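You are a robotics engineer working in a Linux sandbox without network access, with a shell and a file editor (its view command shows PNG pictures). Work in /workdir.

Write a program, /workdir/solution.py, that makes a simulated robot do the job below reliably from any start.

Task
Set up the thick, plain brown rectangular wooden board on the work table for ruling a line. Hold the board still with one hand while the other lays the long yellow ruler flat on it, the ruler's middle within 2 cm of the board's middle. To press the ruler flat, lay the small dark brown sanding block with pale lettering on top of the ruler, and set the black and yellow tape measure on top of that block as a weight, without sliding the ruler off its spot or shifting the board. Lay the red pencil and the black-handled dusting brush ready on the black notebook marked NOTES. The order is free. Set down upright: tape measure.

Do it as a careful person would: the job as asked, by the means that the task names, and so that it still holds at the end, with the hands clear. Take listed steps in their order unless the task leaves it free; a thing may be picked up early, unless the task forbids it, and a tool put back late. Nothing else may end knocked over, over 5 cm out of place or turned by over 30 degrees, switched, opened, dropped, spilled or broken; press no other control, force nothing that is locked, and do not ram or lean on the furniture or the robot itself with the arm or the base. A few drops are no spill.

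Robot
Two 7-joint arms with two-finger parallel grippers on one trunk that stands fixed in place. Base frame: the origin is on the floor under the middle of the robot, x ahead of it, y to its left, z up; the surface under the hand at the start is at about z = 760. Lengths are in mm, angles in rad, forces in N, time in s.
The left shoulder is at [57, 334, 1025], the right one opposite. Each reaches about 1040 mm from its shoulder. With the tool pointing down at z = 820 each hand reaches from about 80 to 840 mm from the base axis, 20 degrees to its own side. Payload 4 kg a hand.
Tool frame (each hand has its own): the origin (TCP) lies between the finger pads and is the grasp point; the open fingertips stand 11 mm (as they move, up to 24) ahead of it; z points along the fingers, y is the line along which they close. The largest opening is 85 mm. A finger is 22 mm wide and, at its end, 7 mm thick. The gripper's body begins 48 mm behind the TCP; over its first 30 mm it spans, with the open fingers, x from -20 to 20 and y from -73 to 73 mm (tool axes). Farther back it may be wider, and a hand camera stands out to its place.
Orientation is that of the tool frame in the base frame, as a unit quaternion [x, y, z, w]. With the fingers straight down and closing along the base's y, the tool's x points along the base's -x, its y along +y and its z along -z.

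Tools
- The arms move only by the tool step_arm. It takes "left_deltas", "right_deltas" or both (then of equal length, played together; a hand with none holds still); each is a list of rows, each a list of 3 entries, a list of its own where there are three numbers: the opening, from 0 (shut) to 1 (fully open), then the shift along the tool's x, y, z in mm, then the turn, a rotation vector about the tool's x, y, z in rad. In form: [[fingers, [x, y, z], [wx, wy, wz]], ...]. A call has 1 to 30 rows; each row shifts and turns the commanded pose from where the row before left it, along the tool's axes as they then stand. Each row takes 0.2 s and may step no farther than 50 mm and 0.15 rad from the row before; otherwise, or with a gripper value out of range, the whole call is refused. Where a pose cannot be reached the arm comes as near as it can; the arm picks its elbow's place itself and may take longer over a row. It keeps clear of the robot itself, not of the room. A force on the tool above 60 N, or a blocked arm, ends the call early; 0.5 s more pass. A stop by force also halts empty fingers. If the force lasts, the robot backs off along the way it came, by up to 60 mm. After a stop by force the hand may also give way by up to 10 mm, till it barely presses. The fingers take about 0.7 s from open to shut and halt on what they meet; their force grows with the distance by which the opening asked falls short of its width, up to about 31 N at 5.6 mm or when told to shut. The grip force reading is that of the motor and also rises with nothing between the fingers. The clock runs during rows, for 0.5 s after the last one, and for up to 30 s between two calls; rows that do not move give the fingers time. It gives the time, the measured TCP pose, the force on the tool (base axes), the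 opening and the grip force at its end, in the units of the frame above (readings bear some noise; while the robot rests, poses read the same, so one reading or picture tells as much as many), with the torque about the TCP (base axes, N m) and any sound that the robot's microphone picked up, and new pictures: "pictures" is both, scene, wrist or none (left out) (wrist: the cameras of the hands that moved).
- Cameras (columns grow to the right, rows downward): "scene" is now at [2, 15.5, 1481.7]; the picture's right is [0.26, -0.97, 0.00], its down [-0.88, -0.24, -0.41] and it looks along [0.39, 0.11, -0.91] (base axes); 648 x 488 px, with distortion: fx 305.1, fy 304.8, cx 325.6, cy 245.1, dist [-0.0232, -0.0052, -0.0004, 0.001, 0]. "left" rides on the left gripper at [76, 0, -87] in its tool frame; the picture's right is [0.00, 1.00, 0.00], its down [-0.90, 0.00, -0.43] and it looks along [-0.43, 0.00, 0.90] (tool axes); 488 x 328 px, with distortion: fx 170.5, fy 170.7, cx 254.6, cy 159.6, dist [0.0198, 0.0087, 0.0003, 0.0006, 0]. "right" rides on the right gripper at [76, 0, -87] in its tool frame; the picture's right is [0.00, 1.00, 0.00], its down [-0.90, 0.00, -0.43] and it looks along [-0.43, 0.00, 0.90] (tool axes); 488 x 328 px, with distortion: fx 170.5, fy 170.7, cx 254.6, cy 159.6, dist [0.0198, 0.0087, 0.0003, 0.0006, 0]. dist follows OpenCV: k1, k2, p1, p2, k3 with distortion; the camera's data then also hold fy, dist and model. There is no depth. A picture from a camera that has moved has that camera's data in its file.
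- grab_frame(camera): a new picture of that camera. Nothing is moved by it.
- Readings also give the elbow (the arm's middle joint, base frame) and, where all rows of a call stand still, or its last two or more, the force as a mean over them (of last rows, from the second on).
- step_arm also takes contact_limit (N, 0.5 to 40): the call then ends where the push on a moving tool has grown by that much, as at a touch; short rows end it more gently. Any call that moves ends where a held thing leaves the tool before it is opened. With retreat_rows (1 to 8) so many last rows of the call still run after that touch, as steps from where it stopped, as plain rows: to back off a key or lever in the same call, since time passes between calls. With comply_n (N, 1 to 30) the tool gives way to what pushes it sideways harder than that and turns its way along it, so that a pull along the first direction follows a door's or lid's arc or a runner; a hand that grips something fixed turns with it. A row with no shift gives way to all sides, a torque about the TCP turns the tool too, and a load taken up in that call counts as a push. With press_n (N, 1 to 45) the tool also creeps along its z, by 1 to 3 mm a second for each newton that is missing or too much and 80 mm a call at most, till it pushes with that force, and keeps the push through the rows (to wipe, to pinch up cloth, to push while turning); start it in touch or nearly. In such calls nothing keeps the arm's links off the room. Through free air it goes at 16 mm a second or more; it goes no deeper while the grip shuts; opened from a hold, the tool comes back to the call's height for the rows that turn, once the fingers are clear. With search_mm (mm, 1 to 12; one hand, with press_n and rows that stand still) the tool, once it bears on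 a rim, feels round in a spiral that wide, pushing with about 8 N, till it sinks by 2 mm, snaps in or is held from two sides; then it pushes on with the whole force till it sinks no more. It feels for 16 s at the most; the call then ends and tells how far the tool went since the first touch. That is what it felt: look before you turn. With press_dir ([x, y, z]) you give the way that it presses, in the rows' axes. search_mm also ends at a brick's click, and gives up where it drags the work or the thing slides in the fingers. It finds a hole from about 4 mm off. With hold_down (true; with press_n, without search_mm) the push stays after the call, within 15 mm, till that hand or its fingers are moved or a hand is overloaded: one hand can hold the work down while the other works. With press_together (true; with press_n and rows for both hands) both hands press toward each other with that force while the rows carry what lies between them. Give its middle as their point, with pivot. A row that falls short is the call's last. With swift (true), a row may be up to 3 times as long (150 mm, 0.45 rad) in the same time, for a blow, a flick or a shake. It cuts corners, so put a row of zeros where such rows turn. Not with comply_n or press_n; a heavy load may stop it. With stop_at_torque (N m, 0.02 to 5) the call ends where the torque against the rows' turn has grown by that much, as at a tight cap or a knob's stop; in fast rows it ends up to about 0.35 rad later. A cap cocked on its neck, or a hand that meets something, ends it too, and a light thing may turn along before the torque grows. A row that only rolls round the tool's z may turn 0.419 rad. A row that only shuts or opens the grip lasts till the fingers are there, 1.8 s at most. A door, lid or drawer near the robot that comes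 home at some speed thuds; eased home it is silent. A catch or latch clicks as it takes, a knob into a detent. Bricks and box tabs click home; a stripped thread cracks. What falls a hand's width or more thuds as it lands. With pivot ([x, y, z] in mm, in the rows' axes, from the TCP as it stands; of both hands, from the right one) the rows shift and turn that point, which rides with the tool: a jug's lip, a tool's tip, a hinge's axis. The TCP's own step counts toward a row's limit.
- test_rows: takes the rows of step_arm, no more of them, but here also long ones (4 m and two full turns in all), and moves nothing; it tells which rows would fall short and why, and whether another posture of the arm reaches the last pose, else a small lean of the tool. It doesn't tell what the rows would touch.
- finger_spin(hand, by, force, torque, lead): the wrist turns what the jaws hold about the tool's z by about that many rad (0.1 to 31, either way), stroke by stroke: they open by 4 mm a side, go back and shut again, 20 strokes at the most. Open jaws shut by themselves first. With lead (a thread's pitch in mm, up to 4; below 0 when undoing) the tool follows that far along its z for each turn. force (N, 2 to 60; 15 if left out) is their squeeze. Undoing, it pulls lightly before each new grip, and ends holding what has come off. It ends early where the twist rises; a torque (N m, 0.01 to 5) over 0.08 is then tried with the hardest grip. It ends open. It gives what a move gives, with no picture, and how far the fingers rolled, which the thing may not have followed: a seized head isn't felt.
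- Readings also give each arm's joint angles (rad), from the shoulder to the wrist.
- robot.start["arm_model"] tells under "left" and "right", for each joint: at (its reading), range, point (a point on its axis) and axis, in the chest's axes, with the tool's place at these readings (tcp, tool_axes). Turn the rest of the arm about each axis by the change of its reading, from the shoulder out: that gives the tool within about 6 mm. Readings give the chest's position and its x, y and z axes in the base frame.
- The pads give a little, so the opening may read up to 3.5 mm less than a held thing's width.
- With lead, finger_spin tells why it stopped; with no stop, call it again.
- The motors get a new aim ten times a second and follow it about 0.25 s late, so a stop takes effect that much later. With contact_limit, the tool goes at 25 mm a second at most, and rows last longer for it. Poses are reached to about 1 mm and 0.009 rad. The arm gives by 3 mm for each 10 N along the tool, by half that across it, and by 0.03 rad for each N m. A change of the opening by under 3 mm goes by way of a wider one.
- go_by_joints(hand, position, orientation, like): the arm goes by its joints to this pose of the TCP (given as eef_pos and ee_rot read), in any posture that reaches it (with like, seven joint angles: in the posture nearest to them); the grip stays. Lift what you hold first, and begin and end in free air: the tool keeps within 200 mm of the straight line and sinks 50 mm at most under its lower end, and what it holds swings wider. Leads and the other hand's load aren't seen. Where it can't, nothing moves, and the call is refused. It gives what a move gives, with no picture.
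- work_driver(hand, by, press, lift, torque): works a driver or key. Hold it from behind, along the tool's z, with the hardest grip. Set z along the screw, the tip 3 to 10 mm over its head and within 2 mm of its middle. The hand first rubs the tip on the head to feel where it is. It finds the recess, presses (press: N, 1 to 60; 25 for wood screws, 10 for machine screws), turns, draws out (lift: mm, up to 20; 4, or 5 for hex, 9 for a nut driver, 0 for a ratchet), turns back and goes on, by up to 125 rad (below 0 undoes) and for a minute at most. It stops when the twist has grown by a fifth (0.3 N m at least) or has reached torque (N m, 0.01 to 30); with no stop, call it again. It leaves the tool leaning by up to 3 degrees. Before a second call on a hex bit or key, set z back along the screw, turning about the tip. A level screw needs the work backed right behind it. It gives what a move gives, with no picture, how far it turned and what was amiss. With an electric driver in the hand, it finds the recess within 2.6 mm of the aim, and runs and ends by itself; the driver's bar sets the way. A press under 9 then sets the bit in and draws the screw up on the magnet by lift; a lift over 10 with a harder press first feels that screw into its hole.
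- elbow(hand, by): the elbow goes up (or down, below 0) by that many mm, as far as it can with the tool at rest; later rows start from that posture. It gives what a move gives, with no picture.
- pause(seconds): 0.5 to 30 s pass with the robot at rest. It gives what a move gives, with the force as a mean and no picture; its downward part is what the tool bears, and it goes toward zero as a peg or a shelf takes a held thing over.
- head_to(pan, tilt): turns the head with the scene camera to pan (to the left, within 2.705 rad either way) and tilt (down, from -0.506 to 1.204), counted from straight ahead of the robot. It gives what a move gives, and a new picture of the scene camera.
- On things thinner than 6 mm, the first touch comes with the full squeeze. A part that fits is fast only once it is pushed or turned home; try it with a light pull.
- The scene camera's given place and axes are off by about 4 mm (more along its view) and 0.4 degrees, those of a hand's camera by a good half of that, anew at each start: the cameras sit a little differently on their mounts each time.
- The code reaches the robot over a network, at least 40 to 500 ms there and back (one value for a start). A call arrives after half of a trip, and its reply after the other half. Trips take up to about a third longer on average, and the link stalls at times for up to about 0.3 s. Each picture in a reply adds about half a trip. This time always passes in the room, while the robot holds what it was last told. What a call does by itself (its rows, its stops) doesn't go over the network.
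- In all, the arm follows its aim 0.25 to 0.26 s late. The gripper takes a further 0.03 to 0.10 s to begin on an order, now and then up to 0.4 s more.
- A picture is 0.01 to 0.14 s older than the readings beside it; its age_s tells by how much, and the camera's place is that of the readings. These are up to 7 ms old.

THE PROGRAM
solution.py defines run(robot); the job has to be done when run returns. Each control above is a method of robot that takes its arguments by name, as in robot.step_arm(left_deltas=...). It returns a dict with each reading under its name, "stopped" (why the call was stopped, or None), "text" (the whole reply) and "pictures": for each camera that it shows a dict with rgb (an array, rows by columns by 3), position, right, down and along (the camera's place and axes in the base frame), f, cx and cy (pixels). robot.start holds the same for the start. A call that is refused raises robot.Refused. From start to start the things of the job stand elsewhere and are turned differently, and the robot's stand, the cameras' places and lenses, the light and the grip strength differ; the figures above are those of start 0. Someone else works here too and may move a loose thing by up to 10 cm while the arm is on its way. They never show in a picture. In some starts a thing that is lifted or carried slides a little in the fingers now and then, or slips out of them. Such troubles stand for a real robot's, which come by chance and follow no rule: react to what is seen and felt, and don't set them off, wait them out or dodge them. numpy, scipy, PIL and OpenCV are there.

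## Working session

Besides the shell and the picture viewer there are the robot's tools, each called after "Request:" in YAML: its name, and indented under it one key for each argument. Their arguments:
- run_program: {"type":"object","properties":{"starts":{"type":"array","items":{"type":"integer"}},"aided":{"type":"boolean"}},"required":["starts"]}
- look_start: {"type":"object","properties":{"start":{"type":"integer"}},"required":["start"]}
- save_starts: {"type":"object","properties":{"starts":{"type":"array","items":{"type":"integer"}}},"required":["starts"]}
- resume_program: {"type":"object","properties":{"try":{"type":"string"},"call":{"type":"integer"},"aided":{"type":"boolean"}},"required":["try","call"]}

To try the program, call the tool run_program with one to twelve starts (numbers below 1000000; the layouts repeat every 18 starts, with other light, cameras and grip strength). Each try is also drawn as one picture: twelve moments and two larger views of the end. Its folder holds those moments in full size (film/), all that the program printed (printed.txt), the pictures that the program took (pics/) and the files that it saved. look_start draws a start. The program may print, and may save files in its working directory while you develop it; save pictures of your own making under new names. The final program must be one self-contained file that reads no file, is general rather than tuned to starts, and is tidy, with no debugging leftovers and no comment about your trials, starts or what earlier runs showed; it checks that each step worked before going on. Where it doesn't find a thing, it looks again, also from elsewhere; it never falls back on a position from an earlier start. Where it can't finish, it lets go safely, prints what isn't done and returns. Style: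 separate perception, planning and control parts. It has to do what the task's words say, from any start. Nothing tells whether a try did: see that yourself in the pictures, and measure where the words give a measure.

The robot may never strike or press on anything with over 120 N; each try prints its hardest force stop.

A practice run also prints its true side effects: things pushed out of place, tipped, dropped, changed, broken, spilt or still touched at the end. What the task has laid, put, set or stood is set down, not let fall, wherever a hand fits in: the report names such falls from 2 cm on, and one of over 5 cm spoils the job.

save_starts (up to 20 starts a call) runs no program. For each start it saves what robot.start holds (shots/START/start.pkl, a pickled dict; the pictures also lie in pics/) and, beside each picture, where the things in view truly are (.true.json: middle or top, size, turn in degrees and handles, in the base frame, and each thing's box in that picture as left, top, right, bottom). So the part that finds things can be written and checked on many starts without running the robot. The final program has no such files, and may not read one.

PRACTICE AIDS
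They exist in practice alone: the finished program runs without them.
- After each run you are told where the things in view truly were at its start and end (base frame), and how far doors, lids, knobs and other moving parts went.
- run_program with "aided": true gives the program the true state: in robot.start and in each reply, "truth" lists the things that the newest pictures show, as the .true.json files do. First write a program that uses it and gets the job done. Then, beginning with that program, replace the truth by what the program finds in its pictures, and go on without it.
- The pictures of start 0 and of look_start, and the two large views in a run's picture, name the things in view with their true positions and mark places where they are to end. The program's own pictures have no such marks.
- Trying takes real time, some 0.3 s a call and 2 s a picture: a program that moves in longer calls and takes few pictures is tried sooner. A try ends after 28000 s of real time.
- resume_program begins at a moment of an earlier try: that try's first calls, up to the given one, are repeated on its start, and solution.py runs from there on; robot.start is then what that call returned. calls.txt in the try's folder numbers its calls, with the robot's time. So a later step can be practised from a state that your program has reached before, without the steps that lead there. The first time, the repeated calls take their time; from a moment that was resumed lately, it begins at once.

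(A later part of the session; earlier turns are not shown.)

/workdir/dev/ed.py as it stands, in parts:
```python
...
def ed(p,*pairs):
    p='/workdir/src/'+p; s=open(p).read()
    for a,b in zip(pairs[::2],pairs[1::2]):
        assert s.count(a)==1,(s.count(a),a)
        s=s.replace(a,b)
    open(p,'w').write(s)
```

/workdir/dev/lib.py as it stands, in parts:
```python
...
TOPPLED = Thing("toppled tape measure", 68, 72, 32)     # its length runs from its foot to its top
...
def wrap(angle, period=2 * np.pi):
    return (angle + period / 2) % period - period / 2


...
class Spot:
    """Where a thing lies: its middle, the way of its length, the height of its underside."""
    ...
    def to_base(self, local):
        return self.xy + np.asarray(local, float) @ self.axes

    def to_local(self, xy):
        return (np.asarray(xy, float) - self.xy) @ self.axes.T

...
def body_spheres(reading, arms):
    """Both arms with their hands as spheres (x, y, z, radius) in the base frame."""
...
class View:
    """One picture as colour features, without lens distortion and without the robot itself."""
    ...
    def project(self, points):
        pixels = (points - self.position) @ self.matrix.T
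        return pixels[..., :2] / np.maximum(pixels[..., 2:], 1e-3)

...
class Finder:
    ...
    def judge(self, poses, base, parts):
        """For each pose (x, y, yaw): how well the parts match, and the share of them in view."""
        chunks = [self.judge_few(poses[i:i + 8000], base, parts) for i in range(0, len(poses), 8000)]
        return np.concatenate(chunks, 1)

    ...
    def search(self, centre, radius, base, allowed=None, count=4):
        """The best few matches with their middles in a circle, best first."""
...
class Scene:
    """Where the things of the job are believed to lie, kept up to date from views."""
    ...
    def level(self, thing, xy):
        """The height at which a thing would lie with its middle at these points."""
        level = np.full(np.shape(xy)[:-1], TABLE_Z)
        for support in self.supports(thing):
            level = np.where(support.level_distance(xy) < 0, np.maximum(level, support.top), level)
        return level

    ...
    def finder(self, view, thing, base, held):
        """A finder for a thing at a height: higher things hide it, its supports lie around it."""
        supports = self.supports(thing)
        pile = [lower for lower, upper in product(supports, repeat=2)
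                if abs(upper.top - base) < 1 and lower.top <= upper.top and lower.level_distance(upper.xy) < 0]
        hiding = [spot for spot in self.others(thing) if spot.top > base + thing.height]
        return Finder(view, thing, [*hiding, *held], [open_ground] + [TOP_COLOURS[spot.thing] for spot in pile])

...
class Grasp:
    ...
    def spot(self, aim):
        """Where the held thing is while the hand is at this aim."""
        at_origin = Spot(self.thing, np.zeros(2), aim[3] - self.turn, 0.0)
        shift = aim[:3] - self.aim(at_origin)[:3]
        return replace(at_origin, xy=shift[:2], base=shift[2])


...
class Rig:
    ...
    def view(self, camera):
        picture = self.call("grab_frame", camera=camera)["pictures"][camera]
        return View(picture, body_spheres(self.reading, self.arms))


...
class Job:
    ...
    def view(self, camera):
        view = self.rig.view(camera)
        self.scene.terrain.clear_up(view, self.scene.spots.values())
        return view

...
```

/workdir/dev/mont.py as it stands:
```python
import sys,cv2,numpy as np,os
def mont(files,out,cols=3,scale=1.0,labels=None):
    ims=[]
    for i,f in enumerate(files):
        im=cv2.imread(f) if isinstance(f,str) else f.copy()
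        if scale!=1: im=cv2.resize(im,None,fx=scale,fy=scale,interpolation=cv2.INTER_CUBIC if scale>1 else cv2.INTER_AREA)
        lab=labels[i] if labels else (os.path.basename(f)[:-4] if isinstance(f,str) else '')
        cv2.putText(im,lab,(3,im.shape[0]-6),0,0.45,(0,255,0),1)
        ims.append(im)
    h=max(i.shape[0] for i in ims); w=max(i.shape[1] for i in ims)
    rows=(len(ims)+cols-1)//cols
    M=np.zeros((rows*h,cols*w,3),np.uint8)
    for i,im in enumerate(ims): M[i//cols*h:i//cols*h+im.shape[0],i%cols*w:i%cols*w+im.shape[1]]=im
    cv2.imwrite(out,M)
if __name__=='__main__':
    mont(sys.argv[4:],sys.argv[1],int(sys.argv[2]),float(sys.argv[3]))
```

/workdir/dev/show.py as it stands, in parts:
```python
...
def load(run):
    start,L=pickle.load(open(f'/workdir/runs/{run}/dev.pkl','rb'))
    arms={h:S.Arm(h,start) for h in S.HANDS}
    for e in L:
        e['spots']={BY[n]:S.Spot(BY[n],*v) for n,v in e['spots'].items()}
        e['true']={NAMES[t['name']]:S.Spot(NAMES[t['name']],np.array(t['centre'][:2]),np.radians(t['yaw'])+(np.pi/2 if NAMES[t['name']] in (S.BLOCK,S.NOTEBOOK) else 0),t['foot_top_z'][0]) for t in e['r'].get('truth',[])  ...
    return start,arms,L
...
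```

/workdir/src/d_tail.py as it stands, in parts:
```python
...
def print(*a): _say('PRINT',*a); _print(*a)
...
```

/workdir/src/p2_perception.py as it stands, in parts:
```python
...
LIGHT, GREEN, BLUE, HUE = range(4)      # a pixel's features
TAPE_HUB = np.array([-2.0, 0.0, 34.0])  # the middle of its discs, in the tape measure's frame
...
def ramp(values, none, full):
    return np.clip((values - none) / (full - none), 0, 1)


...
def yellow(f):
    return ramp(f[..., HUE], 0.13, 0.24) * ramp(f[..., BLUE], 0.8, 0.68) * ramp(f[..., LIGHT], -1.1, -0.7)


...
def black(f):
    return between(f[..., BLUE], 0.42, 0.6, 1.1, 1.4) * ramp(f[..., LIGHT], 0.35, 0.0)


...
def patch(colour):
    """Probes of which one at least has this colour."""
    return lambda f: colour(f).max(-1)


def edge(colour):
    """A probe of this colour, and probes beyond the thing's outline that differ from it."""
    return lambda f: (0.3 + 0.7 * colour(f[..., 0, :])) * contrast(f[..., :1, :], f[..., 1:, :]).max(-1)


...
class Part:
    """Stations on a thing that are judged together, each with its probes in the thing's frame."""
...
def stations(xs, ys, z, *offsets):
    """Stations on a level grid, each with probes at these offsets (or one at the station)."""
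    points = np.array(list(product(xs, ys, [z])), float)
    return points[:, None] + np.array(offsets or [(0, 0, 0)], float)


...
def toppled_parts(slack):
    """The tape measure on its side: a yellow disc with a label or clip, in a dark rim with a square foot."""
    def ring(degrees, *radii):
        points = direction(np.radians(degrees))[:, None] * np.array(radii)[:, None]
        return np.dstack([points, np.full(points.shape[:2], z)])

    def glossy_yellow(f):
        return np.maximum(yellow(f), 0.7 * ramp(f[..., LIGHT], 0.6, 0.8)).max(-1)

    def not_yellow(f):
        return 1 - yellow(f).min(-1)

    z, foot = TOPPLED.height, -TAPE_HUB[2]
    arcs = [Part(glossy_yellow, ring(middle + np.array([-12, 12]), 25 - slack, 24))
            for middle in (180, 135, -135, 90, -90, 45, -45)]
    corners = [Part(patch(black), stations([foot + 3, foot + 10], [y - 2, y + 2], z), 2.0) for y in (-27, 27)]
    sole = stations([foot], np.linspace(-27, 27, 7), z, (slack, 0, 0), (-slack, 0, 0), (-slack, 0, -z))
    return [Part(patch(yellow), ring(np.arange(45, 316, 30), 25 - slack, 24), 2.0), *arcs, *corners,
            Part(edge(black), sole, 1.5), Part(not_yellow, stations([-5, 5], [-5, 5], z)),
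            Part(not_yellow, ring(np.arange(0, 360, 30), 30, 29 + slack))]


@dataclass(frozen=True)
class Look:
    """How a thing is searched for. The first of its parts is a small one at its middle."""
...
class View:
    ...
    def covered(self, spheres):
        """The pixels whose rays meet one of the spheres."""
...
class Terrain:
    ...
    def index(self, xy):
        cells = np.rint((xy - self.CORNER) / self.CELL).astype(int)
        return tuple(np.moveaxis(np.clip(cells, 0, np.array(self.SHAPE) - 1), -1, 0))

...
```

```bash
cd /workdir && sed -n 70,125p runs/029_start208/log.txt | cut -c1-170; cat dev/build.sh; cat dev/ed.py
```

```text
[ 427.1 #43] fingers left 0 -> 71.9 39.1
[ 427.1 #43] path 135 top 17
[ 434.6 #46] touch left 0.6 [ 0.47 -0.45 -0.    0.    0.  ]
[ 435.8 #47] fingers left 85.0 -> 85.2 0.0
[ 439.2 #50] pic 11 left
[ 439.2 #50]   near topple [484. 643.] 251 z760 sc 0.93 seen 1.00 fit 0.93 ERR [-5.1 -0.8] 27 dz 0 tilt 90
[ 439.2 #50] CANNOT left [484.01 642.8  780.44   2.36   0.24   0.  ]
[ 439.2 #50] CANNOT left [483.85 642.95 780.44   2.36  -0.24   0.  ]
[ 439.2 #50] CANNOT left [483.93 642.88 778.26   2.36   0.     0.  ]
[ 439.2 #50] CANNOT left [484.15 642.65 780.94   2.36   0.32   0.  ]
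[ 439.2 #50] CANNOT left [483.71 643.1  780.94   2.36  -0.32   0.  ]
[ 439.2 #50] CANNOT left [483.88 642.93 779.09   2.36   0.08   0.  ]
[ 439.2 #50] CANNOT left [483.98 642.82 779.09   2.36  -0.08   0.  ]
[ 439.2 #50] CANNOT left [484.33 642.48 781.34   2.36   0.4    0.  ]
[ 439.2 #50] PRINT Setback: there is no way to move the toppled tape measure.
[ 439.2 #50] FIND toppled tape measure
[ 446.0 #52] pic 12 left
[ 446.0 #52]   near topple [486. 649.] 134 z760 sc 1.00 seen 1.00 fit 1.00 ERR [0.6 2. ] -90 dz 0 tilt 90
[ 446.0 #52] CANNOT left [489.41 645.39 795.15   2.34   0.62   0.  ]
[ 446.0 #52] CANNOT left [486.12 648.77 780.44   2.36   0.24   0.  ]
[ 446.0 #52] PLAN toppled tape measure 1.5 left [3.14 0.24 0.   0.  ] to [486. 649.] 135 760.0 hold None
[ 451.5 #54] pic 13 left
[ 451.5 #54]   near topple [486. 643.] 233 z760 sc 0.93 seen 1.00 fit 0.93 ERR [-3.4 -2.4] 9 dz 0 tilt 90
[ 451.5 #54] PRINT Setback: the toppled tape measure has moved.
[ 451.5 #54] CANNOT left [486.3  642.83 780.44   2.36   0.24   0.  ]
[ 451.5 #54] CANNOT left [486.15 642.98 780.44   2.36  -0.24   0.  ]
[ 451.5 #54] CANNOT left [486.22 642.9  778.26   2.36   0.     0.  ]
[ 451.5 #54] CANNOT left [486.44 642.68 780.94   2.36   0.32   0.  ]
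[ 451.5 #54] CANNOT left [486.   643.13 780.94   2.36  -0.32   0.  ]
[ 451.5 #54] CANNOT left [486.17 642.96 779.09   2.36   0.08   0.  ]
[ 451.5 #54] CANNOT left [486.27 642.85 779.09   2.36  -0.08   0.  ]
[ 451.5 #54] CANNOT left [486.62 642.5  781.34   2.36   0.4    0.  ]
[ 451.5 #54] PRINT Setback: there is no way to move the toppled tape measure.
[ 451.5 #54] FIND toppled tape measure
[ 456.9 #56] pic 14 left
[ 456.9 #56]   near topple [485. 650.] 134 z760 sc 0.96 seen 1.00 fit 0.96 ERR [0.3 3.7] -90 dz 0 tilt 90
[ 456.9 #56] CANNOT left [488.01 646.42 795.15   2.35   0.62   0.  ]
[ 456.9 #56] CANNOT left [484.71 649.79 780.44   2.36   0.24   0.  ]
[ 456.9 #56] PLAN toppled tape measure 1.5 left [3.14 0.24 0.   0.  ] to [485. 650.] 135 760.0 hold None
[ 460.9 #58] pic 15 left
[ 460.9 #58]   near topple [484. 642.] 250 z760 sc 0.92 seen 1.00 fit 0.92 ERR [-5.3 -1.2] 26 dz 0 tilt 90
[ 460.9 #58] PRINT Setback: the toppled tape measure has moved.
[ 460.9 #58] CANNOT left [484.13 642.4  780.44   2.36   0.24   0.  ]
[ 460.9 #58] CANNOT left [483.98 642.55 780.44   2.36  -0.24   0.  ]
[ 460.9 #58] CANNOT left [484.06 642.47 778.26   2.36   0.     0.  ]
[ 460.9 #58] CANNOT left [484.28 642.25 780.94   2.36   0.32   0.  ]
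[ 460.9 #58] CANNOT left [483.84 642.7  780.94   2.36  -0.32   0.  ]
[ 460.9 #58] CANNOT left [484.01 642.53 779.09   2.36   0.08   0.  ]
[ 460.9 #58] CANNOT left [484.11 642.42 779.09   2.36  -0.08   0.  ]
[ 460.9 #58] CANNOT left [484.46 642.07 781.34   2.36   0.4    0.  ]
[ 460.9 #58] PRINT Setback: there is no way to move the toppled tape measure.
[ 460.9 #58] FIND toppled tape measure
[ 467.7 #60] pic 16 left
[ 467.7 #60]   near topple [486. 649.] 134 z760 sc 1.00 seen 1.00 fit 1.00 ERR [0.4 1.8] -90 dz 0 tilt 90
[ 467.7 #60] CANNOT left [489.41 645.14 795.15   2.34   0.62   0.  ]
[ 467.7 #60] CANNOT left [486.13 648.53 780.44   2.36   0.24   0.  ]
#!/bin/sh
# build.sh [final]
cd /workdir; cat src/p1_model.py src/p2_perception.py src/p3_planning.py src/p4_control.py src/p5_job.py > dev/lib.py
if [ "$1" = final ]; then cp dev/lib.py solution.py; else cat dev/lib.py src/d_tail.py > solution.py; fi
python3 -c "import ast;ast.parse(open('solution.py').read())"
"""ed(path, old, new, ...) with a check that each old text is there once."""
def ed(p,*pairs):
    p='/workdir/src/'+p; s=open(p).read()
    for a,b in zip(pairs[::2],pairs[1::2]):
        assert s.count(a)==1,(s.count(a),a)
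        s=s.replace(a,b)
    open(p,'w').write(s)
```

```bash
cd /workdir && grep -h -A2 "POSTURE" runs/*/log.txt | cut -c1-330 | tail -30; grep -c POSTURE runs/*/log.txt | grep -v ":0"; python3 -c "
import pickle,numpy as np
s,_=pickle.load(open('runs/026_start208/dev.pkl','rb'))
print(np.round(s['arm_model']['left']['range'],2))"
```

```text
[ 219.9 #100] PLAN sanding block 0.3 right [ 3.14 -0.08  0.    0.  ] to [336.  82.] 405 793.0 hold None
[ 224.1 #102] pic 23 right
--
[ 219.2 #91] POSTURE right [ 0.85 -0.39  1.48  1.82  0.39  1.37 -0.46]
[ 224.2 #92] PLAN tape measure 0.0 left [0. 0. 0. 0.] to [666. 147.] 526 806.0 hold None
[ 228.6 #94] pic 22 left
--
[ 426.5 #167] POSTURE right [ 1.13 -0.89  1.11  1.8   0.78  1.76 -1.03]
[ 434.7 #170] pic 35 scene
[ 434.7 #170]   near board [282. 141.] 1 z760 sc 0.78 seen 0.67 fit 1.02 ERR [2.5 3.5] 0 dz 0 tilt 0
--
[ 259.4 #106] POSTURE right [-0.07  0.5   1.44  1.61  2.64 -1.48 -2.59]
[ 270.6 #107] PLAN tape measure 0.4 left [3.14 0.   0.   0.  ] to [384.  46.] 261 806.0 hold None
[ 276.9 #109] pic 23 left
--
[ 424.4 #108] POSTURE left [-0.06  0.65  1.66  1.62  2.5  -1.59 -2.42]
[ 444.3 #109] PLAN toppled tape measure 2.0 right [ 0.   -0.24  0.    0.  ] to [482.  60.] 225 760.0 hold None
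[ 450.4 #111] pic 29 right
--
[ 639.2 #184] POSTURE left [-0.04  0.55  1.55  1.62  2.59 -1.51 -2.52]
[ 639.2 #184] PRINT Setback: it found no way there; nothing moved.
[ 639.2 #184] CANNOT left [560.05 223.21 796.43   4.74   0.62   0.  ]
--
[ 718.4 #212] POSTURE left [-0.07  0.57  1.54  1.61  2.57 -1.52 -2.51]
[ 730.6 #213] PLAN ruler 2.3 left [3.14 0.16 0.   0.  ] to [274. 183.] 8 790.0 hold [200.94 114.97 813.93   0.     0.     0.6 ]
[ 738.8 #216] pic 56 right
--
[ 553.6 #87] POSTURE left [-1.82  0.89 -1.81  1.56 -2.27 -1.76  2.25]
[ 574.8 #88] PLAN sanding block 1.8 right [3.14 0.08 0.   0.  ] to [384.  51.] 80 793.0 hold None
[ 579.5 #90] pic 30 right
runs/012_start0/log.txt:1
runs/016_start2/log.txt:1
runs/016_start8/log.txt:1
runs/017_start3/log.txt:1
runs/026_start208/log.txt:1
runs/027_start202/log.txt:3
runs/029_start208/log.txt:1
[[-3.05  3.05]
 [-2.2   2.2 ]
 [-3.05  3.05]
 [ 0.03  2.53]
 [-3.05  3.05]
 [-2.04  2.04]
 [-3.05  3.05]]
```

```bash
cd /workdir && cat > dev/ev_yaw.py <<'E'
"""Toppled tape: the best sighting's yaw and its margin over the best one that is turned otherwise."""
import sys,glob,os,pickle; sys.path[:0]=['/workdir/dev']
import lib as S, show, numpy as np
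from dataclasses import replace
C='/tmp/lying.pkl'
if not os.path.exists(C):
    out=[]
    for d in sorted(glob.glob('/workdir/runs/*')):
        if not os.path.exists(d+'/dev.pkl'): continue
        try: start,arms,L=show.load(os.path.basename(d))
        except Exception as x: continue
        last=[]
        for i,e in enumerate(L):
            if e['camera']=='scene' or S.TAPE not in e['true'] or e['held']: continue
            t=[t for t in e['r']['truth'] if t['name']=='tape measure'][0]
            if t['tilt']<45 or t['foot_top_z'][1]-t['foot_top_z'][0]>45: continue
            v=show.view(e,arms); p=v.project(np.array(t['centre']))
            if not(60<p[0]<430 and 20<p[1]<260) or np.hypot(*(np.array(t['centre'][:2])-e['r'][e['camera']+'_eef_pos'][:2]))>200: continue
            key=np.r_[t['centre'],v.position,100*v.matrix[2]]
            if any(np.abs(key-k).max()<12 for k in last): continue
            last.append(key)
            out.append((os.path.basename(d),i,t,e['r']['pictures'][e['camera']],S.body_spheres(e['r'],arms),{k.name:(s.xy,s.yaw,s.base) for k,s in e['spots'].items()}))
    pickle.dump(out,open(C,'wb'))
np.set_printoptions(suppress=True,precision=1)
for run,i,t,pic,body,spots in pickle.load(open(C,'rb')):
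    v=S.View(pic,body); sc=S.Scene(); sc.spots={show.BY[n]:S.Spot(show.BY[n],*x) for n,x in spots.items()}
    c=np.array(t['centre'][:2]); base=float(sc.level(S.TOPPLED,c))
    f=sc.finder(v,S.TOPPLED,base,()); r=f.search(c,25,base,count=8); b=r[0]
    o=max([s.score for s in r if abs(S.wrap(s.spot.yaw-b.spot.yaw))>0.5],default=0)
    err=round(np.degrees(S.wrap(b.spot.yaw-np.radians(t['yaw']+90),np.pi)))
    print(f"{run}:{i:<3} {b.score:.2f}/{b.seen:.2f} other {o:.2f} yaw {np.degrees(b.spot.yaw)%360:4.0f} err {err:4} {b.spot.to_local(c)} z{base:.0f}",'BAD' if abs(err)>12 else '')
E
time python3 dev/ev_yaw.py
```

```text
026_start202:16  0.99/0.99 other 0.90 yaw  267 err   -5 [-3.7  4.9] z760 
026_start202:17  1.00/1.00 other 0.88 yaw  272 err    0 [-2.3  1.7] z760 
026_start202:18  0.95/1.00 other 0.88 yaw  272 err    0 [1.6 2.2] z760 
026_start202:19  1.00/1.00 other 0.88 yaw  272 err    0 [-1.3  3.8] z760 
026_start202:20  1.00/1.00 other 0.89 yaw  272 err    0 [-1.9  1.4] z760 
026_start202:24  0.99/0.98 other 0.87 yaw  272 err    0 [-2.4  2.8] z760 
026_start202:26  1.00/1.00 other 0.90 yaw  272 err    0 [-2.4  1.8] z760 
026_start202:27  0.96/1.00 other 0.85 yaw  272 err    0 [2.  0.4] z760 
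026_start202:28  1.00/1.00 other 0.90 yaw  272 err    0 [-1.   3.5] z760 
026_start202:83  1.00/1.00 other 0.89 yaw  272 err    0 [-2.5  2. ] z760 
026_start208:26  0.96/1.00 other 0.86 yaw  350 err    0 [-2.8 -0.6] z790 
026_start208:27  0.95/0.99 other 0.89 yaw  353 err    3 [-3.3  1.1] z790 
026_start208:28  0.68/0.50 other 0.67 yaw   21 err   31 [-1.   2.2] z790 BAD
026_start208:30  0.97/1.00 other 0.87 yaw  346 err   -4 [-5.3 -1.9] z790 
026_start208:31  0.99/1.00 other 0.89 yaw  351 err    1 [-4.8 -0.9] z790 
026_start208:32  0.94/1.00 other 0.87 yaw  355 err    5 [-7.5 -3.4] z790 
026_start208:33  0.95/1.00 other 0.77 yaw  349 err   -1 [-2.5 -3.8] z790 
026_start208:34  0.77/0.99 other 0.73 yaw    9 err   19 [-11.8  -3.6] z790 BAD
026_start208:35  0.97/1.00 other 0.89 yaw  351 err    1 [-7.4 -4.2] z790 
026_start208:36  0.93/1.00 other 0.79 yaw  351 err    1 [-6.9 -3.8] z790 
026_start208:77  0.99/1.00 other 0.82 yaw  350 err    0 [-5.7 -0.3] z790 
026_start208:79  0.98/1.00 other 0.90 yaw  352 err    2 [-3.7 -1.5] z790 
026_start208:81  0.98/1.00 other 0.91 yaw  347 err   -3 [-2.9 -0.8] z790 
027_start202:1   1.00/1.00 other 0.89 yaw  272 err    0 [-2.2  1.5] z760 
027_start202:2   0.97/1.00 other 0.77 yaw  273 err    1 [ 2.  -0.5] z760 
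027_start202:3   0.91/1.00 other 0.75 yaw  276 err    5 [5.4 0.5] z760 
027_start202:4   0.91/1.00 other 0.74 yaw  280 err    9 [5.6 0.4] z760 
027_start202:9   0.95/1.00 other 0.75 yaw  269 err   -2 [ 1.6 -2.1] z760 
027_start202:11  0.94/1.00 other 0.75 yaw  276 err    5 [ 2.9 -1.5] z760 
027_start202:13  0.99/1.00 other 0.91 yaw  270 err    0 [-0.6  3.2] z760 
027_start202:14  1.00/1.00 other 0.93 yaw  271 err    1 [2.4 3.2] z760 
027_start202:16  1.00/1.00 other 0.90 yaw  272 err    1 [-1.5  1.5] z760 
027_start202:17  0.99/1.00 other 0.83 yaw  275 err    4 [ 0.3 -0.2] z760 
027_start202:18  0.93/1.00 other 0.90 yaw  264 err   -7 [ 3.2 -0.6] z760 
027_start202:19  0.97/1.00 other 0.81 yaw  271 err    0 [-2.8 -4.1] z760 
027_start202:20  0.94/1.00 other 0.82 yaw  268 err   -3 [ 2.7 -1.9] z760 
027_start202:22  0.97/0.96 other 0.92 yaw  272 err    1 [-2.1 -0.4] z760 
027_start202:24  0.97/1.00 other 0.90 yaw  272 err    2 [ 1.5 -0.4] z760 
027_start202:25  0.98/1.00 other 0.82 yaw  270 err    0 [ 1.7 -0.5] z760 
027_start202:26  0.94/1.00 other 0.93 yaw    1 err  -89 [-1.6  0. ] z760 BAD
027_start202:27  0.92/0.92 other 0.83 yaw  245 err  -25 [-0.7  3. ] z760 BAD
027_start202:28  1.00/1.00 other 0.94 yaw  273 err    3 [0.4 2. ] z760 
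027_start202:29  0.97/1.00 other 0.79 yaw  272 err    2 [5.7 0.5] z760 
027_start202:30  0.93/1.00 other 0.81 yaw  272 err    2 [ 5.4 -1.1] z760 
027_start202:32  0.93/1.00 other 0.92 yaw   95 err    5 [-4.1 -1.6] z760 
027_start202:37  0.94/1.00 other 0.79 yaw  271 err    1 [ 3.9 -1.6] z760 
027_start202:38  0.90/1.00 other 0.77 yaw  286 err   16 [ 3.1 -0.1] z760 BAD
027_start202:39  0.97/0.99 other 0.82 yaw  269 err   -1 [ 1.2 -3.2] z760 
027_start202:40  0.93/1.00 other 0.81 yaw  270 err    0 [ 2.9 -1.5] z760 
027_start202:41  0.99/1.00 other 0.91 yaw  273 err    3 [1.1 0. ] z760 
027_start202:42  0.99/1.00 other 0.82 yaw  269 err   -1 [2.  0.4] z760 
027_start202:43  0.97/1.00 other 0.95 yaw   48 err  -42 [-1.6  2.5] z760 BAD
027_start202:44  0.91/0.92 other 0.86 yaw  247 err  -23 [-0.8  1.8] z760 BAD
027_start202:45  1.00/1.00 other 0.91 yaw  270 err    0 [-1.6  2.8] z760 
027_start202:46  0.99/1.00 other 0.96 yaw  270 err    0 [0.2 2.7] z760 
027_start202:47  0.96/1.00 other 0.92 yaw  272 err    2 [3.6 2. ] z760 
027_start202:48  0.99/1.00 other 0.90 yaw  271 err    0 [-0.6  2.6] z760 
027_start202:49  0.96/1.00 other 0.89 yaw  271 err    0 [ 2.4 -0.7] z760 
027_start202:50  0.96/1.00 other 0.91 yaw  271 err    0 [ 6.2 -0.6] z760 
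027_start202:51  0.99/1.00 other 0.83 yaw  274 err    3 [ 4.3 -0.1] z760 
027_start202:52  0.98/1.00 other 0.90 yaw  271 err    0 [ 1.6 -0.4] z760 
027_start202:53  0.98/1.00 other 0.81 yaw  270 err   -1 [ 1.5 -1.3] z760 
027_start202:54  0.98/1.00 other 0.90 yaw  273 err    2 [1.1 0.5] z760 
028_start202:1   1.00/1.00 other 0.89 yaw  272 err    0 [-2.3  1.5] z760 
028_start202:2   0.94/1.00 other 0.77 yaw  273 err    1 [ 2.3 -1.3] z760 
028_start202:3   0.91/1.00 other 0.75 yaw  284 err   13 [ 5.6 -2.1] z760 BAD
028_start202:4   0.91/1.00 other 0.72 yaw  286 err   15 [ 5.2 -2.5] z760 BAD
028_start202:5   0.93/1.00 other 0.76 yaw  285 err   14 [ 3.7 -3.5] z760 BAD
028_start202:6   0.97/1.00 other 0.78 yaw  228 err   10 [ 2.6 -0.4] z760 
028_start202:8   0.98/0.97 other 0.90 yaw  218 err    0 [-3.2 -0.2] z760 
029_start208:1   0.96/1.00 other 0.79 yaw  350 err    0 [-4.1  0.5] z790 
029_start208:2   0.95/1.00 other 0.89 yaw  350 err    0 [-5.6 -1. ] z790 
029_start208:3   0.98/1.00 other 0.92 yaw  349 err   -1 [-5.7 -1.5] z790 
029_start208:4   0.93/1.00 other 0.91 yaw  133 err   -3 [-4.7  0.9] z760 
029_start208:6   0.92/1.00 other 0.86 yaw  134 err   -2 [-4.2 -0.1] z760 
029_start208:7   0.91/1.00 other 0.90 yaw  258 err  -58 [-2.1  1.9] z760 BAD
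029_start208:8   0.95/1.00 other 0.88 yaw  137 err    1 [-2.5  1.5] z760 
029_start208:10  0.97/1.00 other 0.96 yaw  137 err    1 [-4.9 -0.8] z760 
029_start208:11  0.92/1.00 other 0.90 yaw  233 err  -81 [-4.  -1.5] z760 BAD
029_start208:12  1.00/1.00 other 0.94 yaw  130 err   -4 [-1.9  1.2] z760 
029_start208:14  0.96/1.00 other 0.91 yaw  134 err    0 [-3.7  0.3] z760 
real	0m19.158s
user	0m17.136s
sys	0m1.539s
```

```bash
cd /workdir && cp -r src src_v23 && python3 - <<'E'
import sys; sys.path[:0]=['dev']
from ed import ed
ed('p2_perception.py',
'''    z, foot = TOPPLED.height, -TAPE_HUB[2]
''','''    def covered(f):
        """Whether the case covers a place both at the height of its face and at that of the ground."""
        return np.maximum(black(f), yellow(f)).min(-1)

    z, foot = TOPPLED.height, -TAPE_HUB[2]
    both_heights = np.array([(0, 0, 0), (0, 0, 3 - z)])
''',
'''    corners = [Part(patch(black), stations([foot + 3, foot + 10], [y - 2, y + 2], z), 2.0) for y in (-27, 27)]
''','''    corners = [Part(lambda f: black(f[..., 0, :]) * (0.5 + 0.5 * covered(f)),
                    stations([foot + 3, foot + 10], [y - 2, y + 2], z, *both_heights), 2.0) for y in (-27, 27)]
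    shoulders = [Part(lambda f: 1 - covered(f), ring(middle + np.array([-15, 0, 15]), 35 + slack) + both_heights, 1.5)
                 for middle in (-50, 50)]
''','*arcs, *corners,','*arcs, *corners, *shoulders,')
E
dev/build.sh; python3 dev/ev_yaw.py > /tmp/y1.txt; awk '{split($2,a,"/"); if ($NF=="BAD" || a[1]-$4<0.06 || a[1]<0.88) print}' /tmp/y1.txt; awk '{split($2,a,"/"); s+=a[1]; m+=a[1]-$4} END{print s/NR, m/NR}' /tmp/y1.txt
```

```text
026_start208:27  0.87/0.99 other 0.84 yaw  351 err    1 [-2.5  2.2] z790 
026_start208:28  0.64/0.50 other 0.63 yaw   32 err   42 [-0.1  2.2] z790 BAD
026_start208:34  0.74/1.00 other 0.73 yaw  245 err   75 [ 4.2 -7.8] z790 BAD
027_start202:4   0.91/1.00 other 0.72 yaw  285 err   14 [ 5.4 -0.8] z760 BAD
027_start202:13  0.96/1.00 other 0.91 yaw  271 err    1 [-1.5  0.4] z760 
027_start202:14  0.97/1.00 other 0.91 yaw  270 err    0 [1.8 1.6] z760 
027_start202:19  0.97/1.00 other 0.91 yaw  271 err    0 [-2.9 -3.8] z760 
027_start202:22  0.87/0.93 other 0.86 yaw  265 err   -6 [-3.4  1.2] z760 
027_start202:24  0.95/1.00 other 0.94 yaw  283 err   13 [-1.3 -2.1] z760 BAD
027_start202:26  0.92/1.00 other 0.89 yaw  273 err    3 [-1.  -1.6] z760 
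027_start202:27  0.93/0.93 other 0.84 yaw  244 err  -26 [-1.4  2.8] z760 BAD
027_start202:32  0.91/1.00 other 0.91 yaw  271 err    1 [-0.7 -2.3] z760 
027_start202:38  0.91/1.00 other 0.82 yaw  287 err   17 [ 3.2 -0.4] z760 BAD
027_start202:39  0.97/1.00 other 0.96 yaw  288 err   18 [ 0.9 -2.4] z760 BAD
027_start202:40  0.94/1.00 other 0.88 yaw  265 err   -5 [ 3.2 -1.2] z760 
027_start202:41  0.96/1.00 other 0.90 yaw  274 err    4 [-0.1 -1.5] z760 
027_start202:43  0.93/1.00 other 0.91 yaw  273 err    3 [-0.9 -1.8] z760 
027_start202:44  0.92/0.94 other 0.87 yaw  242 err  -28 [-1.5  1.9] z760 BAD
027_start202:46  0.96/1.00 other 0.91 yaw  272 err    2 [-0.8  1.7] z760 
027_start202:47  0.87/1.00 other 0.86 yaw   46 err  -44 [-2.4 -4.2] z760 BAD
027_start202:49  0.89/1.00 other 0.88 yaw  270 err   -1 [ 1.8 -1.1] z760 
027_start202:50  0.92/0.99 other 0.89 yaw  284 err   13 [ 3.5 -1.6] z760 BAD
027_start202:52  0.96/1.00 other 0.90 yaw  274 err    3 [-0.7 -1.3] z760 
028_start202:5   0.94/1.00 other 0.74 yaw  286 err   15 [ 3.7 -3.5] z760 BAD
029_start208:4   0.93/1.00 other 0.91 yaw  132 err   -4 [-4.8  0.8] z760 
029_start208:6   0.92/1.00 other 0.87 yaw  131 err   -5 [-4.6 -0.1] z760 
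029_start208:7   0.89/1.00 other 0.86 yaw  229 err  -87 [-1.6 -1.2] z760 BAD
029_start208:8   0.95/1.00 other 0.89 yaw  136 err    0 [-2.8  1.4] z760 
029_start208:10  0.94/1.00 other 0.92 yaw  136 err    0 [-5.  -1.1] z760 
029_start208:11  0.92/1.00 other 0.87 yaw  229 err  -85 [-3.6 -1.7] z760 BAD
029_start208:14  0.96/1.00 other 0.90 yaw  134 err    0 [-3.9  0.5] z760 
0.942469 0.0983951
```

```bash
cd /workdir && cat > /tmp/w.py <<'E'
import sys,pickle; sys.path[:0]=['/workdir/dev']
import lib as S, show, numpy as np, cv2
from mont import mont
np.set_printoptions(suppress=True,precision=2,linewidth=200)
ims=[]
for run,i,t,pic,body,spots in pickle.load(open('/tmp/lying.pkl','rb')):
    if f'{run}:{i}' not in sys.argv[1:]: continue
    v=S.View(pic,body); sc=S.Scene(); sc.spots={show.BY[n]:S.Spot(show.BY[n],*x) for n,x in spots.items()}
    c=np.array(t['centre'][:2]); base=float(sc.level(S.TOPPLED,c))
    f=sc.finder(v,S.TOPPLED,base,()); r=f.search(c,25,base,count=8); b=r[0]
    o=max([s for s in r if abs(S.wrap(s.spot.yaw-b.spot.yaw))>0.5],key=lambda s:s.score)
    p=v.project(np.array([*c,base+16])); k=150/(60*v.focal_length/((np.array([*c,base+16])-v.position)@v.matrix[2]))
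    M=np.array([[k,0,150-p[0]*k],[0,k,150-p[1]*k]])
    for s in (b,o):
        im=cv2.warpAffine(np.ascontiguousarray(pic['rgb'][...,::-1]),M,(300,300),flags=cv2.INTER_CUBIC); sp=s.spot
        parts=f.parts(2.5,c)
        print(run,i,round(np.degrees(sp.yaw)%360),np.array([f.judge(np.array([[*sp.xy,sp.yaw]]),base,[q])[0,0] for q in parts]))
        for part,col in zip(parts[8:13],[(255,0,0)]*2+[(0,255,0)]*2+[(255,255,0)]):
            q=part.probes.reshape(-1,3); q=np.column_stack([sp.to_base(q[:,:2]),q[:,2]+sp.base])
            for u in v.project(q)@M[:,:2].T+M[:,2]: cv2.circle(im,tuple(int(x) for x in u),2,col,-1)
        ims.append(im)
mont(ims,'/workdir/view/a.png',4,1)
E
python3 /tmp/w.py 029_start208:7 029_start208:11 029_start208:4 027_start202:47 027_start202:27 027_start202:39
```

```text
027_start202 27 244 [0.91 1.   1.   1.   1.   1.   0.72 1.   1.   1.   1.   1.   0.58 1.   1.   0.83]
027_start202 27 292 [0.91 1.   1.   1.   1.   1.   1.   0.86 0.77 0.45 1.   1.   0.51 1.   0.72 0.74]
027_start202 39 288 [1.   1.   1.   1.   1.   1.   1.   0.86 0.96 0.91 1.   1.   0.99 1.   0.81 0.94]
027_start202 39 258 [0.91 1.   1.   1.   1.   1.   0.86 1.   1.   0.8  1.   1.   0.91 1.   0.85 0.95]
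027_start202 47 46 [0.82 1.   1.   0.4  1.   1.   1.   1.   0.83 1.   1.   1.   0.68 1.   0.74 0.75]
027_start202 47 288 [0.79 0.49 0.54 1.   1.   1.   1.   1.   1.   0.97 0.27 1.   0.87 1.   0.72 0.68]
029_start208 4 132 [0.81 0.8  0.72 1.   1.   1.   1.   1.   1.   0.78 1.   1.   0.96 1.   0.83 0.99]
029_start208 4 234 [0.93 1.   1.   1.   0.87 1.   0.57 1.   0.54 1.   0.97 1.   0.91 1.   0.69 0.99]
029_start208 7 229 [0.82 1.   1.   1.   0.93 0.86 0.53 0.72 0.58 1.   0.94 0.9  0.91 1.   0.89 1.  ]
029_start208 7 134 [0.64 0.84 0.72 1.   0.72 1.   1.   1.   1.   0.5  1.   0.9  0.95 1.   0.81 0.98]
029_start208 11 229 [0.94 1.   1.   1.   1.   1.   0.59 0.87 0.69 1.   0.96 1.   0.9  1.   0.75 1.  ]
029_start208 11 259 [0.96 1.   1.   1.   1.   1.   0.84 0.83 0.54 0.56 1.   0.97 0.87 1.   0.73 0.99]
```

View /workdir/view/a.png

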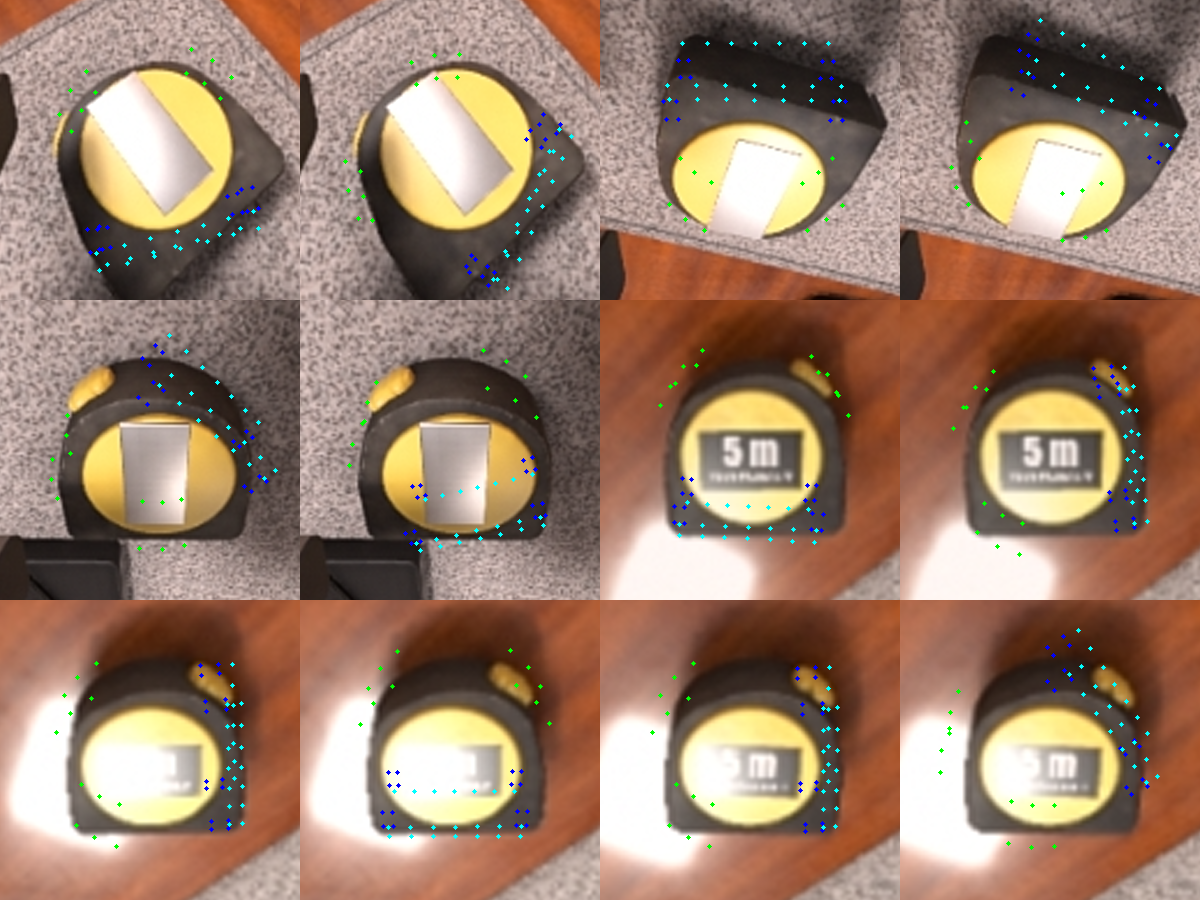

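```bash
cd /workdir && python3 - <<'E'
import sys; sys.path[:0]=['dev']
from ed import ed
ed('p2_perception.py',
"0.7 * ramp(f[..., LIGHT], 0.6, 0.8)","0.9 * ramp(f[..., LIGHT], 0.6, 0.8)",
"ring(np.arange(45, 316, 30), 25 - slack, 24), 2.0)","ring(np.arange(0, 360, 20), 25 - slack, 24), 2.0)",
"[y - 2, y + 2], z, *both_heights), 2.0)","[y - 2, y + 2], z, *both_heights), 3.0)",
"stations([foot + 3, foot + 10],","stations([foot + 3, foot + 7],")
E
dev/build.sh; ev(){ python3 dev/ev_yaw.py > /tmp/y1.txt; awk '{split($2,a,"/"); if ($NF=="BAD" || a[1]-$4<0.04 || a[1]<0.86) print}' /tmp/y1.txt; awk '{split($2,a,"/"); s+=a[1]; m+=a[1]-$4} END{print s/NR, m/NR}' /tmp/y1.txt; }; ev; grep -h "tape measure" -A0 /dev/null; python3 - <<'E'
import pickle
for run,i,t,*_ in pickle.load(open('/tmp/lying.pkl','rb')):
    if run=='027_start202' and i in (4,24,27,38,47): print(i,t)
E
```

```text
026_start208:27  0.85/0.99 other 0.80 yaw  350 err    0 [-3.3  2.7] z790 
026_start208:28  0.62/0.49 other 0.60 yaw   29 err   39 [-0.3  2.3] z790 BAD
026_start208:34  0.68/1.00 other 0.68 yaw  245 err   75 [ 3.9 -7.9] z790 BAD
027_start202:13  0.96/1.00 other 0.92 yaw  270 err    0 [-1.9  0.3] z760 
027_start202:14  0.96/1.00 other 0.93 yaw  271 err    1 [0.2 1.8] z760 
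027_start202:17  0.94/1.00 other 0.92 yaw  272 err    1 [-1.  -1.6] z760 
027_start202:19  0.96/1.00 other 0.92 yaw  274 err    3 [-2.6 -2.9] z760 
027_start202:22  0.87/0.97 other 0.87 yaw  168 err   77 [-2.1  3.3] z760 BAD
027_start202:26  0.92/1.00 other 0.92 yaw  272 err    2 [-1.6 -1.6] z760 
027_start202:27  0.94/0.93 other 0.81 yaw  243 err  -27 [-2.1  3.9] z760 BAD
027_start202:28  0.97/1.00 other 0.94 yaw  269 err   -1 [-0.5  1.6] z760 
027_start202:30  0.95/1.00 other 0.91 yaw  275 err    5 [ 4.9 -1. ] z760 
027_start202:32  0.92/1.00 other 0.92 yaw  170 err   80 [-4.   5.6] z760 BAD
027_start202:38  0.93/1.00 other 0.84 yaw  285 err   15 [2.8 0.5] z760 BAD
027_start202:39  0.97/1.00 other 0.96 yaw  286 err   16 [ 0.6 -2.6] z760 BAD
027_start202:41  0.96/1.00 other 0.94 yaw  286 err   16 [-3.9 -2.4] z760 BAD
027_start202:43  0.93/1.00 other 0.91 yaw  272 err    2 [-1.1 -2. ] z760 
027_start202:44  0.93/0.95 other 0.85 yaw  243 err  -27 [-2.   2.7] z760 BAD
027_start202:47  0.89/1.00 other 0.87 yaw   40 err  -50 [-3.6 -5.4] z760 BAD
027_start202:48  0.96/1.00 other 0.92 yaw  264 err   -7 [-2.7  1. ] z760 
027_start202:49  0.91/1.00 other 0.88 yaw   23 err  -68 [-7.2 -5.7] z760 BAD
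027_start202:50  0.92/0.99 other 0.91 yaw  283 err   12 [ 3.2 -1.5] z760 
027_start202:52  0.95/1.00 other 0.93 yaw  286 err   15 [-4.2 -1.8] z760 BAD
027_start202:54  0.96/1.00 other 0.94 yaw  288 err   17 [-4.2 -1.6] z760 BAD
029_start208:4   0.94/1.00 other 0.91 yaw  131 err   -5 [-5.1  0.9] z760 
029_start208:7   0.88/1.00 other 0.87 yaw  134 err   -2 [-5.  2.] z760 
029_start208:10  0.93/1.00 other 0.91 yaw  134 err   -2 [-5.4 -0.7] z760 
029_start208:11  0.91/1.00 other 0.87 yaw  227 err  -87 [-4.4 -1.6] z760 BAD
0.940741 0.104074
4 {'name': 'tape measure', 'centre': [442.0, 223.0, 777.0], 'size': [72.0, 32.0, 67.0], 'yaw': 1.0, 'tilt': 90, 'foot_top_z': [760.0, 794.0]}
24 {'name': 'tape measure', 'centre': [488.0, 219.0, 777.0], 'size': [72.0, 32.0, 67.0], 'yaw': 0.0, 'tilt': 90, 'foot_top_z': [761.0, 793.0]}
27 {'name': 'tape measure', 'centre': [523.0, 219.0, 777.0], 'size': [72.0, 32.0, 67.0], 'yaw': 0.0, 'tilt': 90, 'foot_top_z': [761.0, 793.0]}
38 {'name': 'tape measure', 'centre': [524.0, 219.0, 777.0], 'size': [72.0, 32.0, 67.0], 'yaw': 0.0, 'tilt': 90, 'foot_top_z': [761.0, 793.0]}
47 {'name': 'tape measure', 'centre': [564.0, 219.0, 777.0], 'size': [72.0, 32.0, 67.0], 'yaw': 0.0, 'tilt': 90, 'foot_top_z': [761.0, 793.0]}
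```

```bash
cd /workdir && python3 - <<'E'
import sys; sys.path[:0]=['dev']
from ed import ed
s=open('src/p2_perception.py').read()
a=s.index('    def covered(f):'); b=s.index('@dataclass(frozen=True)\nclass Look')
s=s[:a]+'''    def uncovered(f):
        """Probes on the rim, at the height of the face and on the ground; one of the last two is off the case."""
        lighter = ramp(f[..., 1:, LIGHT] - f[..., :1, LIGHT], 0.15, 0.5)
        return (np.maximum(lighter, 1 - black(f[..., 1:, :])) * (1 - yellow(f[..., 1:, :]))).max(-1)

    def outline(cue, degrees, radius, weight):
        probes = ring(degrees, 30, radius, radius) + [(0, 0, 0), (0, 0, 0), (0, 0, 3 - z)]
        return [Part(cue, probes * [1, side, 1], weight) for side in (-1, 1)]

    z = TOPPLED.height
    arcs = [Part(glossy_yellow, ring(middle + np.array([-12, 12]), 25 - slack, 24))
            for middle in (180, 135, -135, 90, -90, 45, -45)]
    corners = outline(lambda f: black(f[..., 1, :]) * (1 - 0.6 * uncovered(f)), [129, 135, 141], 42 - slack, 3.0)
    shoulders = outline(uncovered, [35, 50, 65], 35 + slack, 1.5)
    sole = stations([-33], np.linspace(-27, 27, 7), z, (slack, 0, 0), (-slack, 0, 0), (-slack, 0, -z))
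    return [Part(patch(yellow), ring(np.arange(0, 360, 20), 25 - slack, 24), 2.0), *arcs, *corners, *shoulders,
            Part(edge(black), sole, 1.5), Part(not_yellow, stations([-5, 5], [-5, 5], z)),
            Part(not_yellow, ring(np.arange(0, 360, 30), 30, 29 + slack))]


'''+s[b:]
open('src/p2_perception.py','w').write(s)
E
dev/build.sh; cat > /tmp/ev.sh <<'E'
cd /workdir; dev/build.sh; python3 dev/ev_yaw.py > /tmp/y1.txt; awk '{split($2,a,"/"); if ($NF=="BAD" || a[1]-$4<0.03 || a[1]<0.85) print}' /tmp/y1.txt; awk '{split($2,a,"/"); s+=a[1]; m+=a[1]-$4} END{print s/NR, m/NR}' /tmp/y1.txt
E
sh /tmp/ev.sh
```

```text
026_start208:27  0.82/0.99 other 0.80 yaw  355 err    5 [-2.7  2.7] z790 
026_start208:28  0.61/0.50 other 0.60 yaw   28 err   38 [-0.2  2.3] z790 BAD
026_start208:34  0.70/0.99 other 0.68 yaw  348 err   -2 [-15.8  -6.3] z790 
027_start202:13  0.96/1.00 other 0.96 yaw  270 err    0 [-1.5  1.3] z760 
027_start202:14  0.96/1.00 other 0.94 yaw  271 err    1 [0.1 1.9] z760 
027_start202:16  0.96/1.00 other 0.95 yaw  271 err    0 [-2.6 -1. ] z760 
027_start202:17  0.94/1.00 other 0.93 yaw  286 err   15 [-2.2 -2.8] z760 BAD
027_start202:19  0.96/1.00 other 0.93 yaw  273 err    2 [-2.6 -2.9] z760 
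027_start202:24  0.95/1.00 other 0.94 yaw  287 err   17 [-1.8 -3.1] z760 BAD
027_start202:26  0.94/1.00 other 0.93 yaw   59 err  -31 [-9.2 -1.2] z760 BAD
027_start202:27  0.94/0.94 other 0.90 yaw  243 err  -27 [-1.7  4.2] z760 BAD
027_start202:28  0.96/1.00 other 0.95 yaw  269 err   -1 [-0.3  1.9] z760 
027_start202:30  0.94/1.00 other 0.91 yaw  276 err    6 [ 4.2 -1.8] z760 
027_start202:32  0.93/1.00 other 0.92 yaw  166 err   76 [-3.6  5. ] z760 BAD
027_start202:38  0.93/1.00 other 0.84 yaw  285 err   15 [ 2.9 -0.2] z760 BAD
027_start202:39  0.97/1.00 other 0.87 yaw  286 err   16 [ 0.5 -3.2] z760 BAD
027_start202:41  0.96/1.00 other 0.94 yaw  284 err   14 [-2.7 -2.8] z760 BAD
027_start202:43  0.93/1.00 other 0.92 yaw  272 err    2 [-0.8 -1.2] z760 
027_start202:44  0.93/0.94 other 0.90 yaw  243 err  -27 [-1.6  3.3] z760 BAD
027_start202:45  0.97/1.00 other 0.95 yaw  269 err   -1 [-2.7 -0.3] z760 
027_start202:46  0.96/1.00 other 0.94 yaw  269 err   -1 [-1.7  2.2] z760 
027_start202:47  0.90/1.00 other 0.89 yaw   39 err  -51 [-4.4 -5.6] z760 BAD
027_start202:48  0.95/1.00 other 0.93 yaw  268 err   -3 [-1.4  2.1] z760 
027_start202:49  0.92/1.00 other 0.90 yaw   23 err  -68 [-6.8 -6.6] z760 BAD
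027_start202:50  0.93/1.00 other 0.93 yaw  259 err  -12 [4.2 1. ] z760 
027_start202:52  0.95/1.00 other 0.94 yaw  283 err   12 [-3.  -2.2] z760 
027_start202:54  0.96/1.00 other 0.94 yaw  286 err   15 [-3.2 -2.2] z760 BAD
028_start202:8   0.97/0.97 other 0.95 yaw  218 err    0 [-3.4 -1.3] z760 
029_start208:4   0.95/1.00 other 0.92 yaw  132 err   -4 [-4.3  1.2] z760 
029_start208:7   0.88/1.00 other 0.86 yaw  237 err  -79 [-2.3 -3.5] z760 BAD
029_start208:10  0.94/1.00 other 0.91 yaw  136 err    0 [-4.4 -0.9] z760 
029_start208:11  0.90/1.00 other 0.85 yaw  226 err  -88 [-4.2 -2. ] z760 BAD
0.941728 0.0906173
```

```bash
cd /workdir && python3 /tmp/w.py 029_start208:7 029_start208:11 027_start202:13 027_start202:47 027_start202:27 027_start202:32
```

```text
027_start202 13 270 [0.84 1.   1.   1.   1.   1.   1.   1.   0.97 0.99 1.   0.58 0.97 1.   0.75 1.  ]
027_start202 13 163 [0.85 1.   0.95 1.   0.95 1.   1.   1.   0.99 0.96 1.   1.   0.77 1.   0.78 0.98]
027_start202 27 243 [0.85 1.   1.   1.   1.   1.   0.91 1.   1.   1.   1.   1.   0.62 0.89 0.92 0.83]
027_start202 27 207 [0.8  0.95 1.   1.   0.91 1.   0.95 1.   1.   1.   1.   1.   0.58 0.77 0.69 0.77]
027_start202 32 166 [0.87 1.   0.81 1.   0.89 1.   1.   1.   1.   0.98 0.96 0.99 0.71 0.95 0.58 1.  ]
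027_start202 32 60 [0.86 0.86 1.   0.77 1.   1.   1.   1.   1.   0.97 1.   1.   0.64 0.89 0.68 1.  ]
027_start202 47 39 [0.85 1.   1.   0.39 1.   1.   1.   1.   1.   0.97 1.   1.   0.64 1.   0.83 0.74]
027_start202 47 269 [0.85 0.49 1.   1.   1.   1.   0.96 1.   1.   1.   0.83 0.99 0.73 1.   0.64 0.65]
029_start208 7 237 [0.68 1.   1.   1.   1.   0.91 0.62 0.91 0.75 1.   0.78 1.   0.98 1.   0.72 0.95]
029_start208 7 135 [0.73 0.94 0.91 1.   0.91 1.   1.   1.   1.   0.43 1.   0.87 0.88 1.   0.81 0.99]
029_start208 11 226 [0.9  1.   1.   1.   1.   1.   0.58 0.97 0.88 0.74 1.   1.   0.8  1.   0.72 1.  ]
029_start208 11 134 [0.76 0.95 0.91 1.   0.91 1.   1.   1.   1.   0.42 1.   0.78 0.88 1.   0.79 0.98]
```

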